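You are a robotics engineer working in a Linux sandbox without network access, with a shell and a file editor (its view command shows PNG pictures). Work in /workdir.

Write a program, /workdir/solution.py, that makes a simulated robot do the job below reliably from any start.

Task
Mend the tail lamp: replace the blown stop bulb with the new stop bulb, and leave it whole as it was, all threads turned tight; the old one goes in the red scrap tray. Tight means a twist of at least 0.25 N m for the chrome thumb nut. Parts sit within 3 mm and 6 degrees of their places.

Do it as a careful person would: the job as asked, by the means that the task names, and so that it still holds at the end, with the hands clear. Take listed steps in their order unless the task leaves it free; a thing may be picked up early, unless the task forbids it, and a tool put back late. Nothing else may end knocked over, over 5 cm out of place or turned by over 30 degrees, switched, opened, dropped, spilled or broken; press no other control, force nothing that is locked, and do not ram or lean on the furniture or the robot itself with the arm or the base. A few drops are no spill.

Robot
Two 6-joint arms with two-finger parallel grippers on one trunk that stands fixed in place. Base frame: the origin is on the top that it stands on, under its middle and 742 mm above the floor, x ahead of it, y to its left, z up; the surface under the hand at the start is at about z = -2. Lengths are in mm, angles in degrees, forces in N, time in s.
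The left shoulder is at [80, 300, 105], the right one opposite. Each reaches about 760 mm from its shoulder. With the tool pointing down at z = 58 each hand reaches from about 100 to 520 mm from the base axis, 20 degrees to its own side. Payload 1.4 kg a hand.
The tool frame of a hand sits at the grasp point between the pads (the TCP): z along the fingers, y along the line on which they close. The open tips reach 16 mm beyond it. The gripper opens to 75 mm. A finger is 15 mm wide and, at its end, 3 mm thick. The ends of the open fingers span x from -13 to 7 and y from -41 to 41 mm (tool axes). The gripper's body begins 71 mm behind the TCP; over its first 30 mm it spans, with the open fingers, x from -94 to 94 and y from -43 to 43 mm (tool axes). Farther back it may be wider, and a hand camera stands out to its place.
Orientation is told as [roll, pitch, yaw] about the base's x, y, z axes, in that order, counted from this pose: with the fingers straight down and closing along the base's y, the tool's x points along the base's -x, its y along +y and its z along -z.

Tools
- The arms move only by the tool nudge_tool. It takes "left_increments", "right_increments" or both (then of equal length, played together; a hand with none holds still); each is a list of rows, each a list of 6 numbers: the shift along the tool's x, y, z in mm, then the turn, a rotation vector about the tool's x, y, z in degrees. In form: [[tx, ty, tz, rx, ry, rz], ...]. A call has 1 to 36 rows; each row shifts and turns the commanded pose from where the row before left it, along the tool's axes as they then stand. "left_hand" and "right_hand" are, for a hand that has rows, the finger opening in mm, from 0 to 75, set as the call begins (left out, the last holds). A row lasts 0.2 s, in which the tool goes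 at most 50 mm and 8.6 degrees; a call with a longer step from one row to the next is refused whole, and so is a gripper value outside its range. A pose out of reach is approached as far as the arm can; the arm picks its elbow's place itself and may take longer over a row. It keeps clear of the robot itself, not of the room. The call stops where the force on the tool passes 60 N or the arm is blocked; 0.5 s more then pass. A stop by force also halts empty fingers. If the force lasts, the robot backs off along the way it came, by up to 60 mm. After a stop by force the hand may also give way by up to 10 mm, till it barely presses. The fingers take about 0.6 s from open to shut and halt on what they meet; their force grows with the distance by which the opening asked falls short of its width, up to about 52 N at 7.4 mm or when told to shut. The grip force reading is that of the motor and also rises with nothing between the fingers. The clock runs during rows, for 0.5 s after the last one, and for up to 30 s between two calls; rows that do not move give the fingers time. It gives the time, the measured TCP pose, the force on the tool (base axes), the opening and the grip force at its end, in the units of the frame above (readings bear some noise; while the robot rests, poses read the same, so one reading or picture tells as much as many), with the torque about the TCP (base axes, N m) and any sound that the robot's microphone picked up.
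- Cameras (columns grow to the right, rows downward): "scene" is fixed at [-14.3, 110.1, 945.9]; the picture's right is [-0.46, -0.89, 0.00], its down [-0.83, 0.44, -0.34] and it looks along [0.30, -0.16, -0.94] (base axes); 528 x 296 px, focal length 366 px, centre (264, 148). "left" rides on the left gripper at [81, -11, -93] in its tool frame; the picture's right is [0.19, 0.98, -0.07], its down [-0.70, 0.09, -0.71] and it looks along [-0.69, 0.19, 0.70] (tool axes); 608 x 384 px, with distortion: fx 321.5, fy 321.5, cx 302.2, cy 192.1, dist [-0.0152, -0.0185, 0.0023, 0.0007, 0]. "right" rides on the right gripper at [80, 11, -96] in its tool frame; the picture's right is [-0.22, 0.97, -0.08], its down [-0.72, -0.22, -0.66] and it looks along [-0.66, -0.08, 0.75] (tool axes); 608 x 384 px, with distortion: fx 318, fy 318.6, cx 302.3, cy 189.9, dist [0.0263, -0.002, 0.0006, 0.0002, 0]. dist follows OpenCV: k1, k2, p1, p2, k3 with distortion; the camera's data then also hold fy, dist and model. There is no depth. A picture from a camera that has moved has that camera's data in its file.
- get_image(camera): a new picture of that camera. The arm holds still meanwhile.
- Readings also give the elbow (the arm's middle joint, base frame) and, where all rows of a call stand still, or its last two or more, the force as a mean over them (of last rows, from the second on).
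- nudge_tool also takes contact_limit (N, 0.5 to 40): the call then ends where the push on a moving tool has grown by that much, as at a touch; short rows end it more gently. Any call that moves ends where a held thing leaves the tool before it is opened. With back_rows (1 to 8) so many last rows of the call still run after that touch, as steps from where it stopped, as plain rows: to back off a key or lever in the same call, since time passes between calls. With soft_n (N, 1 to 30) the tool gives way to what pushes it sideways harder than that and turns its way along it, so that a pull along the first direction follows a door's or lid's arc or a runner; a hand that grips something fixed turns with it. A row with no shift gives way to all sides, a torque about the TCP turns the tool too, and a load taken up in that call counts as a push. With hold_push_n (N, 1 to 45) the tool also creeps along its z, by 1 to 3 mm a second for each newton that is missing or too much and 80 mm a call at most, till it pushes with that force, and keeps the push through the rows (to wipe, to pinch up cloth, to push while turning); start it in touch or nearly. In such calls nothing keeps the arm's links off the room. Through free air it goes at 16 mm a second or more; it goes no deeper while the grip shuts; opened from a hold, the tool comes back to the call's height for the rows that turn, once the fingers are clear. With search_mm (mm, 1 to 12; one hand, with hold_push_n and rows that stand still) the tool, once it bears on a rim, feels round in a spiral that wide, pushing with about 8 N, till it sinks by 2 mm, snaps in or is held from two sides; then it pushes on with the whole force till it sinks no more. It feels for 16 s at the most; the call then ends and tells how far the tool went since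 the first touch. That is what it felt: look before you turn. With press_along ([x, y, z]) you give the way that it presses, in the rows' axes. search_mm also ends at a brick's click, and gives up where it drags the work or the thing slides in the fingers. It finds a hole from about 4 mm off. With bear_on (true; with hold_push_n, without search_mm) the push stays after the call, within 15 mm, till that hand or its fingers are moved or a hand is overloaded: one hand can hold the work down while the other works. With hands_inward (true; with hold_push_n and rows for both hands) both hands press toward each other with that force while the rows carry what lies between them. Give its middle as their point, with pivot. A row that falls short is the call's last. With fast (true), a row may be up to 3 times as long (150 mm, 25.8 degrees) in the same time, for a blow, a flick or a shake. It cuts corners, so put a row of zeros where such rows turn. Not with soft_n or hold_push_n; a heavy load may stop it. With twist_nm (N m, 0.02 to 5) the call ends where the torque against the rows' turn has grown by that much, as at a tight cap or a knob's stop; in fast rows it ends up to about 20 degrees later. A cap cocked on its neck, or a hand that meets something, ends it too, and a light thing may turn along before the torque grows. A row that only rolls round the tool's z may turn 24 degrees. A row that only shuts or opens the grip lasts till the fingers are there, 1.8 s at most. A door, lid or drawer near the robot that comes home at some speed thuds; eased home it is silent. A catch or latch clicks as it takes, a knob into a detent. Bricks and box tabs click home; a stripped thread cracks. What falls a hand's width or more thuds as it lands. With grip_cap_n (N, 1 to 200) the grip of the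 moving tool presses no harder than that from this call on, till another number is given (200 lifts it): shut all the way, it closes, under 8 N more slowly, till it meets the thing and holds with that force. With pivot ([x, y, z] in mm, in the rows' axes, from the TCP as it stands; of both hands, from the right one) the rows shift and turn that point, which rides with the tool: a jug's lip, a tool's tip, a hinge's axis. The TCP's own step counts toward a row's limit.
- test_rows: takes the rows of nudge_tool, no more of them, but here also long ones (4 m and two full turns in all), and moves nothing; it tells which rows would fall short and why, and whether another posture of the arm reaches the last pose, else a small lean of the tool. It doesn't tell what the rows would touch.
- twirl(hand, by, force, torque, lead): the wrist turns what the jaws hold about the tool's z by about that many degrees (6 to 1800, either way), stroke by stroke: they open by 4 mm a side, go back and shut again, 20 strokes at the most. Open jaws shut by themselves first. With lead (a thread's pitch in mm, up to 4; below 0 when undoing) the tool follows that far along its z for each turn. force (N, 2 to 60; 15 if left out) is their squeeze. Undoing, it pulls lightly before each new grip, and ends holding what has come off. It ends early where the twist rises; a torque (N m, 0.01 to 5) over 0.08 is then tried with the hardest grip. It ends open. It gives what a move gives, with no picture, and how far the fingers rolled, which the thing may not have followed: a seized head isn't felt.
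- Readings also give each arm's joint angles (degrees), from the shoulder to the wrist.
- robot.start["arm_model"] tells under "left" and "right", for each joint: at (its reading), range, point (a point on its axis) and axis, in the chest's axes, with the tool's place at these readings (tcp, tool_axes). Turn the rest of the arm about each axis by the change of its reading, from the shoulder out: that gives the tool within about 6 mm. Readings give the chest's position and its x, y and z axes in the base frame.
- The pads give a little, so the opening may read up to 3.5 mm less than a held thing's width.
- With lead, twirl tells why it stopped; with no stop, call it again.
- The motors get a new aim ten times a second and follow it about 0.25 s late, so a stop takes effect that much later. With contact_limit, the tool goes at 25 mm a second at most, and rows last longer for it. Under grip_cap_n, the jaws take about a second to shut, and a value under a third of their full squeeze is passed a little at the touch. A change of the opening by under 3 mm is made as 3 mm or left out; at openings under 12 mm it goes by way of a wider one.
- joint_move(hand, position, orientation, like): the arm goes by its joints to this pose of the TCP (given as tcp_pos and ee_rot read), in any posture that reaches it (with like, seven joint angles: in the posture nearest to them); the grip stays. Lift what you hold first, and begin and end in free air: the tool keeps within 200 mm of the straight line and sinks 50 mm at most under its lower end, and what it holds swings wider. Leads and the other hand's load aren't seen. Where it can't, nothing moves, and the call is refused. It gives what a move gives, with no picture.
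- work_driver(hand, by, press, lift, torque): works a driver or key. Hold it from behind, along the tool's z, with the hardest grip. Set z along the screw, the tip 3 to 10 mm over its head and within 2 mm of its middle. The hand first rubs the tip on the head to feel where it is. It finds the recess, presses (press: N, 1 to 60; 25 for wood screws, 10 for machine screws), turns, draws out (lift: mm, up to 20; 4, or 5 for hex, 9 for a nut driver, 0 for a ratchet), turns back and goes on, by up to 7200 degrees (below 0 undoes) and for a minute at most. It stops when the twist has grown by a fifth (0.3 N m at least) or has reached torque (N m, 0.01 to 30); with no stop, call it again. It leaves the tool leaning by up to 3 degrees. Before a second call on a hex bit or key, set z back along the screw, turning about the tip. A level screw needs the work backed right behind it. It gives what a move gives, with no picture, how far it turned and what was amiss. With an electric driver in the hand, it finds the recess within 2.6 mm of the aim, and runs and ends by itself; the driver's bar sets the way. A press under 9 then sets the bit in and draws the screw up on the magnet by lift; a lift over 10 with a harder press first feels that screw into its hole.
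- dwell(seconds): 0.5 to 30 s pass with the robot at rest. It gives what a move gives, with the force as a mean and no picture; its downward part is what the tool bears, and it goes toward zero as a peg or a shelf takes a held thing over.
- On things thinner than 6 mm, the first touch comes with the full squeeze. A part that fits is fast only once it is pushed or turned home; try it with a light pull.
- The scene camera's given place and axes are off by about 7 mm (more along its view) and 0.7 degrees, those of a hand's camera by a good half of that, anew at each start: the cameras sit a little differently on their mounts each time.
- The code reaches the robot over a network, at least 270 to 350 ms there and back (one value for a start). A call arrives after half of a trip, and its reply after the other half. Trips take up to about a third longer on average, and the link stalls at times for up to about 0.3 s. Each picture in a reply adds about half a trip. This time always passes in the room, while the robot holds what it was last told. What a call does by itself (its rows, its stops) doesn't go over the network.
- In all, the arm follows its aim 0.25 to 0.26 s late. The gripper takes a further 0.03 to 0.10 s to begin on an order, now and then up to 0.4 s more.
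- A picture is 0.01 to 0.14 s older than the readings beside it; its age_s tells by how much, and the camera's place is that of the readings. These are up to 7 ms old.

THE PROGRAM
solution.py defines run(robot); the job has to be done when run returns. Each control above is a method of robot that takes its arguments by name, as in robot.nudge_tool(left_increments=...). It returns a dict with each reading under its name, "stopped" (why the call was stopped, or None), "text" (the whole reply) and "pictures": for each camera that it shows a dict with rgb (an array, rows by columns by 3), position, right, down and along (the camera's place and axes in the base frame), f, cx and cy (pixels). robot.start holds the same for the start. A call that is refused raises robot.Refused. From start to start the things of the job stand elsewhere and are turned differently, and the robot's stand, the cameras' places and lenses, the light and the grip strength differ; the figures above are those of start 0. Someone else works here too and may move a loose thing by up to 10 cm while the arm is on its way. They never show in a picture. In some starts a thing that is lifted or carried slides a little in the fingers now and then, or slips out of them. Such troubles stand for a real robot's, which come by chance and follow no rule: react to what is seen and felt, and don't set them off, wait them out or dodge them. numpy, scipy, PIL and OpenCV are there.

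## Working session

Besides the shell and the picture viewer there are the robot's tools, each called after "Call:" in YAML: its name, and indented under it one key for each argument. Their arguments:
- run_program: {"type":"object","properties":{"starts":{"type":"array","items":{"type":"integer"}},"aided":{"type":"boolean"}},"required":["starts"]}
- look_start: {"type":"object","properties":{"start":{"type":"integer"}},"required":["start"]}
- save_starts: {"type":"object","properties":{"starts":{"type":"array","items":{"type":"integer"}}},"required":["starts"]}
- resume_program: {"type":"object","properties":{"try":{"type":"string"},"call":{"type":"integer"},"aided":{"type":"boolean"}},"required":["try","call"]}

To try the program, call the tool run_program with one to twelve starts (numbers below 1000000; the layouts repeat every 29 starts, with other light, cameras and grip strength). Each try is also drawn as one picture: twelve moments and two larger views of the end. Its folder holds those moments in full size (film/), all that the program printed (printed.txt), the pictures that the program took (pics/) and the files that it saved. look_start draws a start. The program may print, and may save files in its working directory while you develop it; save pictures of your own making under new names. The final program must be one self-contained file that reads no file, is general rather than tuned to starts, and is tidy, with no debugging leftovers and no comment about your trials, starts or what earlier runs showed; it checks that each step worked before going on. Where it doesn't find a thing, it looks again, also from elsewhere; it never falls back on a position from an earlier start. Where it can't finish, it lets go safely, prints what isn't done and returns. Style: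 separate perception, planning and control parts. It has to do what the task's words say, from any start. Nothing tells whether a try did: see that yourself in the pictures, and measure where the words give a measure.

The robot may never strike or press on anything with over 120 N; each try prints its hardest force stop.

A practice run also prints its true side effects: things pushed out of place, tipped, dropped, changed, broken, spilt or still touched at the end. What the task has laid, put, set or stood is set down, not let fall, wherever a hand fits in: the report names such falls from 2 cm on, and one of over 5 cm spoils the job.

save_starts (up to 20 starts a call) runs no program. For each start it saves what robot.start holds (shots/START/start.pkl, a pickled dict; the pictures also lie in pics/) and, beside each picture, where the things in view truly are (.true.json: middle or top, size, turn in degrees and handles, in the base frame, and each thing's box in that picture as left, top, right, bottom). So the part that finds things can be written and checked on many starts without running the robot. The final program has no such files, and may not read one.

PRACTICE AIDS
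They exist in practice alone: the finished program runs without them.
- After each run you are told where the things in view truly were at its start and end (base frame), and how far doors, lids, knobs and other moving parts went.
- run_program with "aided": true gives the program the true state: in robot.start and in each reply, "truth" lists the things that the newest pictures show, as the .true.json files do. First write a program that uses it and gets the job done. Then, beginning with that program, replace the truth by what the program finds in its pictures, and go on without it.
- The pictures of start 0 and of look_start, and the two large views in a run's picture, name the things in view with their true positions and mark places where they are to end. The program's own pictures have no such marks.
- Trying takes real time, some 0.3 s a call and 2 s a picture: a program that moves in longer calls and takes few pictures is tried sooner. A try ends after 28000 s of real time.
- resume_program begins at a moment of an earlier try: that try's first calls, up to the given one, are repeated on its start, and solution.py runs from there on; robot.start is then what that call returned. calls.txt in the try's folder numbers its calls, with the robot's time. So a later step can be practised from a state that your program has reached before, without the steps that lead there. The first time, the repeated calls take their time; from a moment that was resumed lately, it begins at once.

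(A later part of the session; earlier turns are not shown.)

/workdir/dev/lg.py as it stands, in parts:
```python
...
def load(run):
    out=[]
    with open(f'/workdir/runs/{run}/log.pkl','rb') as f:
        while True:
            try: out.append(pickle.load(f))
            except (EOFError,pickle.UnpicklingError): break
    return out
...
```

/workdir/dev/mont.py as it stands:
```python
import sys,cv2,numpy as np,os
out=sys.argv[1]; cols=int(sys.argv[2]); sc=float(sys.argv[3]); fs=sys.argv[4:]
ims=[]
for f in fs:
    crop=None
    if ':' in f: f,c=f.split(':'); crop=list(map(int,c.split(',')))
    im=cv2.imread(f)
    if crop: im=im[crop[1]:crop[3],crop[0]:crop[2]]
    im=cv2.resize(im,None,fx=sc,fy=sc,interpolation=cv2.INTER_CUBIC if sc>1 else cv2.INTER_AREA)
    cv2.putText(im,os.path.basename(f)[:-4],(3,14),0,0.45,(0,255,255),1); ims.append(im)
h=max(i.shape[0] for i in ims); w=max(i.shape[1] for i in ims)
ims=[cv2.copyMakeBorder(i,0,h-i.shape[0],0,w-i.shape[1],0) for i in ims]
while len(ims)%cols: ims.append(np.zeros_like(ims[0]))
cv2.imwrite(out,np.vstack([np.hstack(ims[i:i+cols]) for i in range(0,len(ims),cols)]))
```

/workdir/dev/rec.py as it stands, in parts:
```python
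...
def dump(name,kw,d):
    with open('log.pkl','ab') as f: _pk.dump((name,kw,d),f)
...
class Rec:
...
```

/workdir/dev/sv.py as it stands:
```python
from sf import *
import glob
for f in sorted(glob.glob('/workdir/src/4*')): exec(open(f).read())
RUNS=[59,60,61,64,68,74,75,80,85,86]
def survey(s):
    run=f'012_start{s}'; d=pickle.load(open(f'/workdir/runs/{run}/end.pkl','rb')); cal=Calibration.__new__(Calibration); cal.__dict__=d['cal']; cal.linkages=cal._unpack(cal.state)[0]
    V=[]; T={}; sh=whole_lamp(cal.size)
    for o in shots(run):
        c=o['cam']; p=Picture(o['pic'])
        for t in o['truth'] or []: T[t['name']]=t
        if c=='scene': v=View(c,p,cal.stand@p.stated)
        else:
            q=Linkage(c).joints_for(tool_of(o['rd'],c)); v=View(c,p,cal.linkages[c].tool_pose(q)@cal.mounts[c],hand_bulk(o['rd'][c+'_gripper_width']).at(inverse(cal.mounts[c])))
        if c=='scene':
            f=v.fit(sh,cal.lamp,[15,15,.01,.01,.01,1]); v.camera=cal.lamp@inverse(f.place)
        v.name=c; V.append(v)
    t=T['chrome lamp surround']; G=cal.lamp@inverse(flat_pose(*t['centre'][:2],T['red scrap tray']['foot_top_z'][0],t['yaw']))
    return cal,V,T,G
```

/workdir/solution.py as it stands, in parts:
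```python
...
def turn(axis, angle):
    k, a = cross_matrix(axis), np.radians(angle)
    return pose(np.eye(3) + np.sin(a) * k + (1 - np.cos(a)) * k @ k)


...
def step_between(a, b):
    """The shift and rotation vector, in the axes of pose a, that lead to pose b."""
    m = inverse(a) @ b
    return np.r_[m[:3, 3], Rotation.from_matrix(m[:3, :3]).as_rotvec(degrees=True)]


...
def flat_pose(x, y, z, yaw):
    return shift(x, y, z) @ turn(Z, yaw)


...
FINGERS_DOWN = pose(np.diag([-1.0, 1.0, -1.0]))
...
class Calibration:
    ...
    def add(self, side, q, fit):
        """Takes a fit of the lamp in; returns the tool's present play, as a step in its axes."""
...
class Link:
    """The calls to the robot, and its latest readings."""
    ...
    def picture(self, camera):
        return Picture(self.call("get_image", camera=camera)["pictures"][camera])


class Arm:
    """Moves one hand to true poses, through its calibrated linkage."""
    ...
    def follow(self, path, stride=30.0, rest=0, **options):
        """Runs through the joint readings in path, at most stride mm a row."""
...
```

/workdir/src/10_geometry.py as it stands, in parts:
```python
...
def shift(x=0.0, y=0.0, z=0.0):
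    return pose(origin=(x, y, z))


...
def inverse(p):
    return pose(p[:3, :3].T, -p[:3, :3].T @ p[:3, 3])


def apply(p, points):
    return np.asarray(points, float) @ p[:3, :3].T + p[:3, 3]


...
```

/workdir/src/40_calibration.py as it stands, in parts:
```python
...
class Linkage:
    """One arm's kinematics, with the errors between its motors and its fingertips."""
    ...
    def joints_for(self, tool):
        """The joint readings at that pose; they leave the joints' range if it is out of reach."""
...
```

View /workdir/dev/m.png

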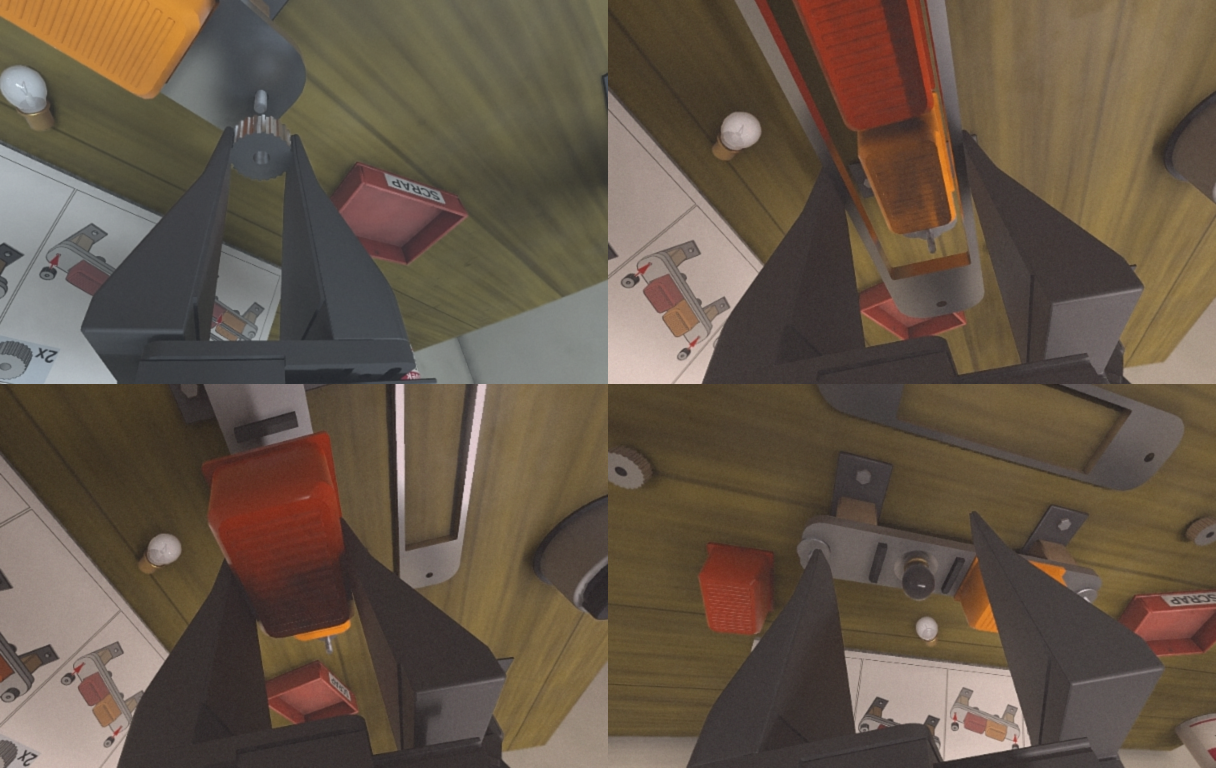

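```bash
cd /workdir && cat > dev/e11.py <<'E'
def run(robot):
    rec=Rec(robot); link=Link(rec); a=Arm(link,'left'); b=Arm(link,'right'); out=[]
    b.follow([np.array([-50,-20,110,87,90,0.])],opening=0)
    a.follow([np.array([0,0,100,80,90,0.])],opening=38)
    for z in (20,81):
      for pitch in (25,0,-20):
        for yaw in (0,30,60,90,120,-30,-60,-90,-120):
            P=[flat_pose(60+r,300,z,yaw)@turn(Y,-pitch)@FINGERS_DOWN for r in range(270,80,-6)]
            rows=[list(map(float,step_between(p,q))) for p,q in zip([a.read_pose]+P,P)]
            r=rec.test_rows(left_increments=rows); out.append((z,pitch,yaw,P,r['text']))
    _pk.dump(out,open('tr.pkl','wb'))
    a.follow([np.array([-50,-20,110,87,90,0.])],opening=0)
    link.picture('scene')
    for q in ([45,-25,118,87,90,85],[45,-25,118,87,90,-85],[45,-45,140,85,90,0]):
        a.follow([np.array(q,float)],rest=1); link.picture('left')
E
cat src/10* src/20* src/30* src/4* src/70* dev/rec.py dev/e11.py > solution.py
```

```text
(no output)
```

Call:
run_program:
  starts: [61]
  aided: true

```text
start 61: the program ran to its end; ended at 44 s after 64 calls; force stops 0; side effects: none; picture: runs/013_start61/film.png
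truly, at the start (base frame, mm): amber tail lens middle [187.0, 231.0, 66.0], turned -77.0 degrees; red tail lens middle [205.0, 150.0, 66.0], turned -77.0 degrees; chrome lamp surround middle [196.0, 191.0, 54.0], turned -77.0 degrees; new stop bulb middle [365.0, -103.0, 5.0], turned 81.0 degrees; chrome thumb nut middle [169.0, 308.0, 68.0], turned -177.0 degrees; chrome thumb nut middle [223.0, 74.0, 67.0], turned 126.0 degrees; red scrap tray inside top [148.0, 510.0, -2.0], turned -63.0 degrees; tail lamp leaflet middle [497.0, 233.0, 125.0], turned -73.0 degrees; primer aerosol middle [619.0, -351.0, 95.0], turned -42.0 degrees; insulating tape roll middle [613.0, -240.0, 3.0], turned -56.0 degrees; spares block middle [263.0, -55.0, 25.0], turned -40.0 degrees; red scrap tray middle [148.0, 510.0, 7.0], turned -63.0 degrees
truly, at the end (base frame, mm): amber tail lens middle [187.0, 231.0, 66.0], turned -77.0 degrees; red tail lens middle [205.0, 150.0, 66.0], turned -77.0 degrees; chrome lamp surround middle [196.0, 191.0, 54.0], turned -77.0 degrees; new stop bulb middle [365.0, -103.0, 5.0], turned 81.0 degrees; chrome thumb nut middle [169.0, 308.0, 68.0], turned -177.0 degrees; chrome thumb nut middle [223.0, 74.0, 67.0], turned 126.0 degrees; red scrap tray middle [148.0, 510.0, 7.0], turned -63.0 degrees; spares block middle [263.0, -55.0, 25.0], turned -40.0 degrees; tail lamp leaflet middle [497.0, 233.0, 125.0], turned -73.0 degrees
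```

```bash
cd /workdir && python3 - <<'E'
import pickle
o=pickle.load(open('runs/013_start61/tr.pkl','rb'))
print(o[9][4][:900]); print(o[40][4][:900])
E
ls runs/013_start61/pics; python3 dev/mont.py dev/m.png 2 0.9 $(ls runs/013_start61/pics/*.png | tail -4)
```

```text
left hand would fall short: row 20, 21, 22, 23, 24, 25, 26, 27, 28, 29, 30, 31, 32 (row 20: the arm would meet the robot's body; short by 9.0 mm and 0.0 degrees; no clear posture reaches the last pose from here)
left hand would fall short: row 27, 28, 29, 30, 31, 32 (row 27: the arm would meet the robot's body; short by 6.0 mm and 0.0 degrees; no clear posture reaches the last pose from here)
000_left.json
000_left.png
000_right.json
000_right.png
000_scene.json
000_scene.png
063_scene.json
063_scene.png
065_left.json
065_left.png
068_left.json
068_left.png
070_left.json
070_left.png
```

View /workdir/dev/m.png

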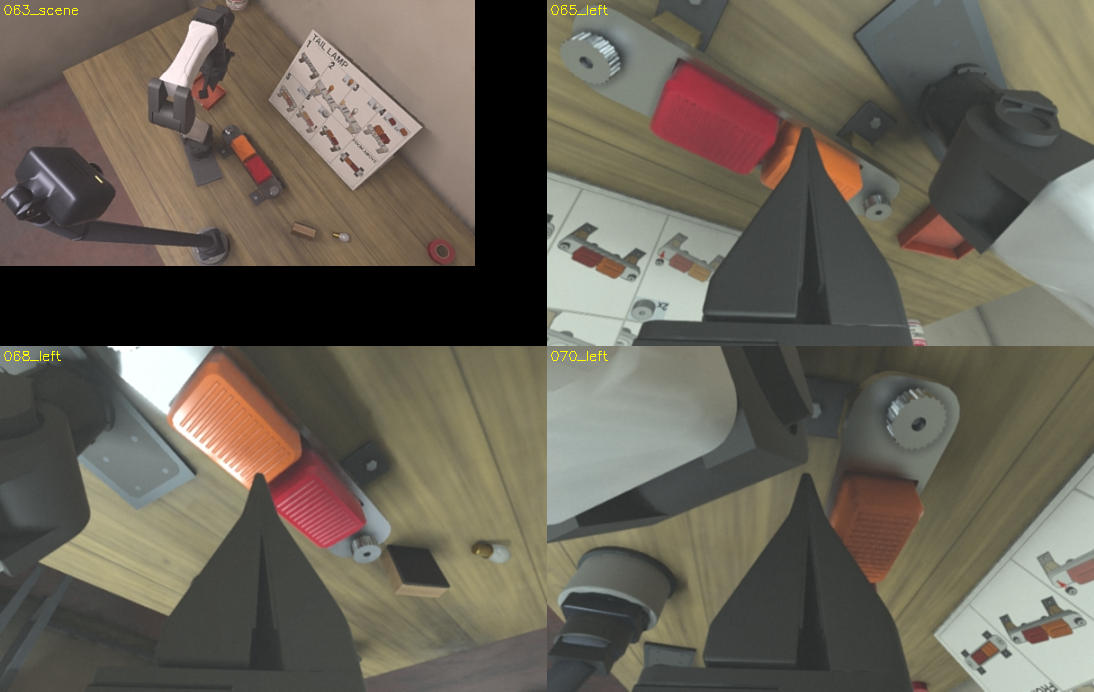

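```bash
cd /workdir && tail -8 runs/013_start61/trace.txt | cut -c1-420; python3 - <<'E'
import pickle,re
o=pickle.load(open('runs/013_start61/tr.pkl','rb'))
last=None
for z,p,y,P,t in o:
    m=re.search(r'\(row (\d+): ([^;]*)',t)
    if (z,p)!=last: print(); print(z,p,end=': '); last=(z,p)
    print(y,(276-6*int(m[1]),m[2][-8:]) if m else 'ok',end=' | ')
E
```

```text
  #57 nudge left=8 left_hand=0.0 t=29.7 [152.7 412.4 171.5] [-0.1 -3.4 50.1] [1.3 0.5 0.9] w 0.0 46.1 
  #58 get_i camera=scene 
  #59 nudge left=12 t=33.6 [137.7 159.7 152.6] [-0.4  0.1 40.2] [ 1.7 -0.3  1.1] w 0.0 46.6 
  #60 get_i camera=left 
  #61 nudge left=23 t=39.8 [199.  222.5 152. ] [   0.4    0.2 -129.9] [-0.7  0.8  0.3] w 0.0 45.6 
  #62 get_i camera=left 
  #63 nudge left=12 t=42.9 [124.9 266.5 116.2] [  0.2   0.1 -76.5] [-0.5 -0.9  1.2] w 0.0 46.1 >> left hand out of reach, approached as far as the arm can: row 8 (row 8: the arm would meet the robot's body; short by 12.0 mm and 8.0 degrees)
  #64 get_i camera=left 

20 25: 0 (198, "t's body") | 30 (114, "t's body") | 60 (114, "t's body") | 90 (108, "t's body") | 120 (270, 'houlder)') | -30 (162, "t's body") | -60 (114, "t's body") | -90 (108, "t's body") | -120 (270, 'houlder)') | 
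20 0: 0 (156, "t's body") | 30 (102, "t's body") | 60 (102, "t's body") | 90 (108, "t's body") | 120 (120, "t's body") | -30 (150, "t's body") | -60 (96, "t's body") | -90 (102, "t's body") | -120 (126, "t's body") | 
20 -20: 0 (120, "t's body") | 30 ok | 60 ok | 90 (96, "t's body") | 120 (126, "t's body") | -30 (126, "t's body") | -60 (96, "t's body") | -90 (96, "t's body") | -120 (132, "t's body") | 
81 25: 0 (186, "t's body") | 30 (96, "t's body") | 60 (108, "t's body") | 90 (96, "t's body") | 120 (270, 'houlder)') | -30 (150, "t's body") | -60 (108, "t's body") | -90 (96, "t's body") | -120 (270, 'houlder)') | 
81 0: 0 (120, "t's body") | 30 ok | 60 (96, "t's body") | 90 (96, "t's body") | 120 (114, "t's body") | -30 (114, "t's body") | -60 (96, "t's body") | -90 (96, "t's body") | -120 (114, "t's body") | 
81 -20: 0 (90, "t's body") | 30 ok | 60 (84, "t's body") | 90 (96, "t's body") | 120 (120, "t's body") | -30 (90, "t's body") | -60 (84, "t's body") | -90 (96, "t's body") | -120 (126, "t's body") | 
```

```bash
cd /workdir/dev && cat > s1.py <<'E'
from sv import *
import re
from scipy.optimize import least_squares
o=pickle.load(open('../runs/013_start61/tr.pkl','rb')); L=Linkage('left'); D=[]
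for z,p,y,P,t in o:
    m=re.search(r'\(row (\d+): ([^;]*)',t)
    if m and 'body' in m[2]: D.append((z,p,y,shift(3)@P[int(m[1])-1]))
def balls(op,c):
    B=[]
    for z,back,th in ((16,-4,3),(2,-15,5),(-13,-29,7),(-35,-50,16),(-56,-76,24),(-75,-94,24)):
        B+=[(x,s*(op/2+y),z,0) for x in np.linspace(7,back,2+int((7-back)/16)) for y in (0,th) for s in (1,-1)]
    B+=[(x,y,z,22) for x in (-72,-44,-14) for y in (-21,21) for z in (-93,-125)]+[(-44,0,-166,36),(30,0,-100,14),(58,-6,-100,12)]
    return np.array(B+[(c[0],c[1],c[2],c[3])],float)
def seg(P,a,b):
    t=((P-a)@(b-a)/((b-a)@(b-a))).clip(0,1); return np.linalg.norm(P-a-t[:,None]*(b-a),axis=1)
def gap(v,T):
    B=balls(38,v[:4]); q=L.joints_for(T); P=apply(inverse(L.foot@turn(Z,L.sense*q[0]))@T,B[:,:3]); sh=np.array([20,0,0.]); a=np.radians(q[1])
    return (np.minimum(seg(P,np.array([0,0,-105.]),sh)-v[4],seg(P,sh,sh+264*np.array([np.sin(a),0,np.cos(a)]))-v[5])-B[:,3]).min()
v0=np.array([86,-12,-100,14,42,35.])
r=least_squares(lambda v:np.r_[[gap(v,d[3]) for d in D],(v-v0)*0.3],v0); print(r.x)
last=None
for d in D:
    if d[:2]!=last: print(); print(d[:2],end=' '); last=d[:2]
    print(d[2],round(gap(r.x,d[3])),end=' | ')
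E
python3 s1.py; cd ..; python3 - <<'E'
import json,numpy as np,glob
m={}
for s in range(40):
    for f in glob.glob(f'shots/{s}/pics/*.true.json'):
        for t in json.load(open(f))['things']:
            if 'centre' in t and t['foot_top_z'][1]>60 and 'la' not in t['name'] and 'lens' not in t['name'] and 'nut' not in t['name']:
                c=np.array(t['centre']); m.setdefault(t['name'],set()).add((int(np.hypot(c[0]-60,abs(c[1])-300)),int(t['foot_top_z'][1])))
print()
for k,v in m.items(): print(k,sorted(v)[:4])
E
```

```text
[  86.43  -18.56 -111.18   14.     46.79   41.64]

(20, 25) 0 1 | 30 -12 | 60 -2 | 90 2 | -30 -7 | -60 -2 | -90 2 | 
(20, 0) 0 1 | 30 -4 | 60 0 | 90 3 | 120 -1 | -30 2 | -60 -5 | -90 -2 | -120 3 | 
(20, -20) 0 4 | 90 -3 | 120 4 | -30 6 | -60 5 | -90 -3 | -120 9 | 
(81, 25) 0 1 | 30 1 | 60 -1 | 90 -1 | -30 1 | -60 -1 | -90 -1 | 
(81, 0) 0 -3 | 60 1 | 90 0 | 120 1 | -30 0 | -60 1 | -90 0 | -120 1 | 
(81, -20) 0 -4 | 60 -1 | 90 4 | 120 -1 | -30 -8 | -60 -1 | -90 4 | -120 4 | 
bearing grease tub [(328, 80), (478, 85), (515, 85), (542, 73)]
primer aerosol [(335, 196), (377, 186), (455, 198), (464, 203)]
spares block [(233, 63)]
```

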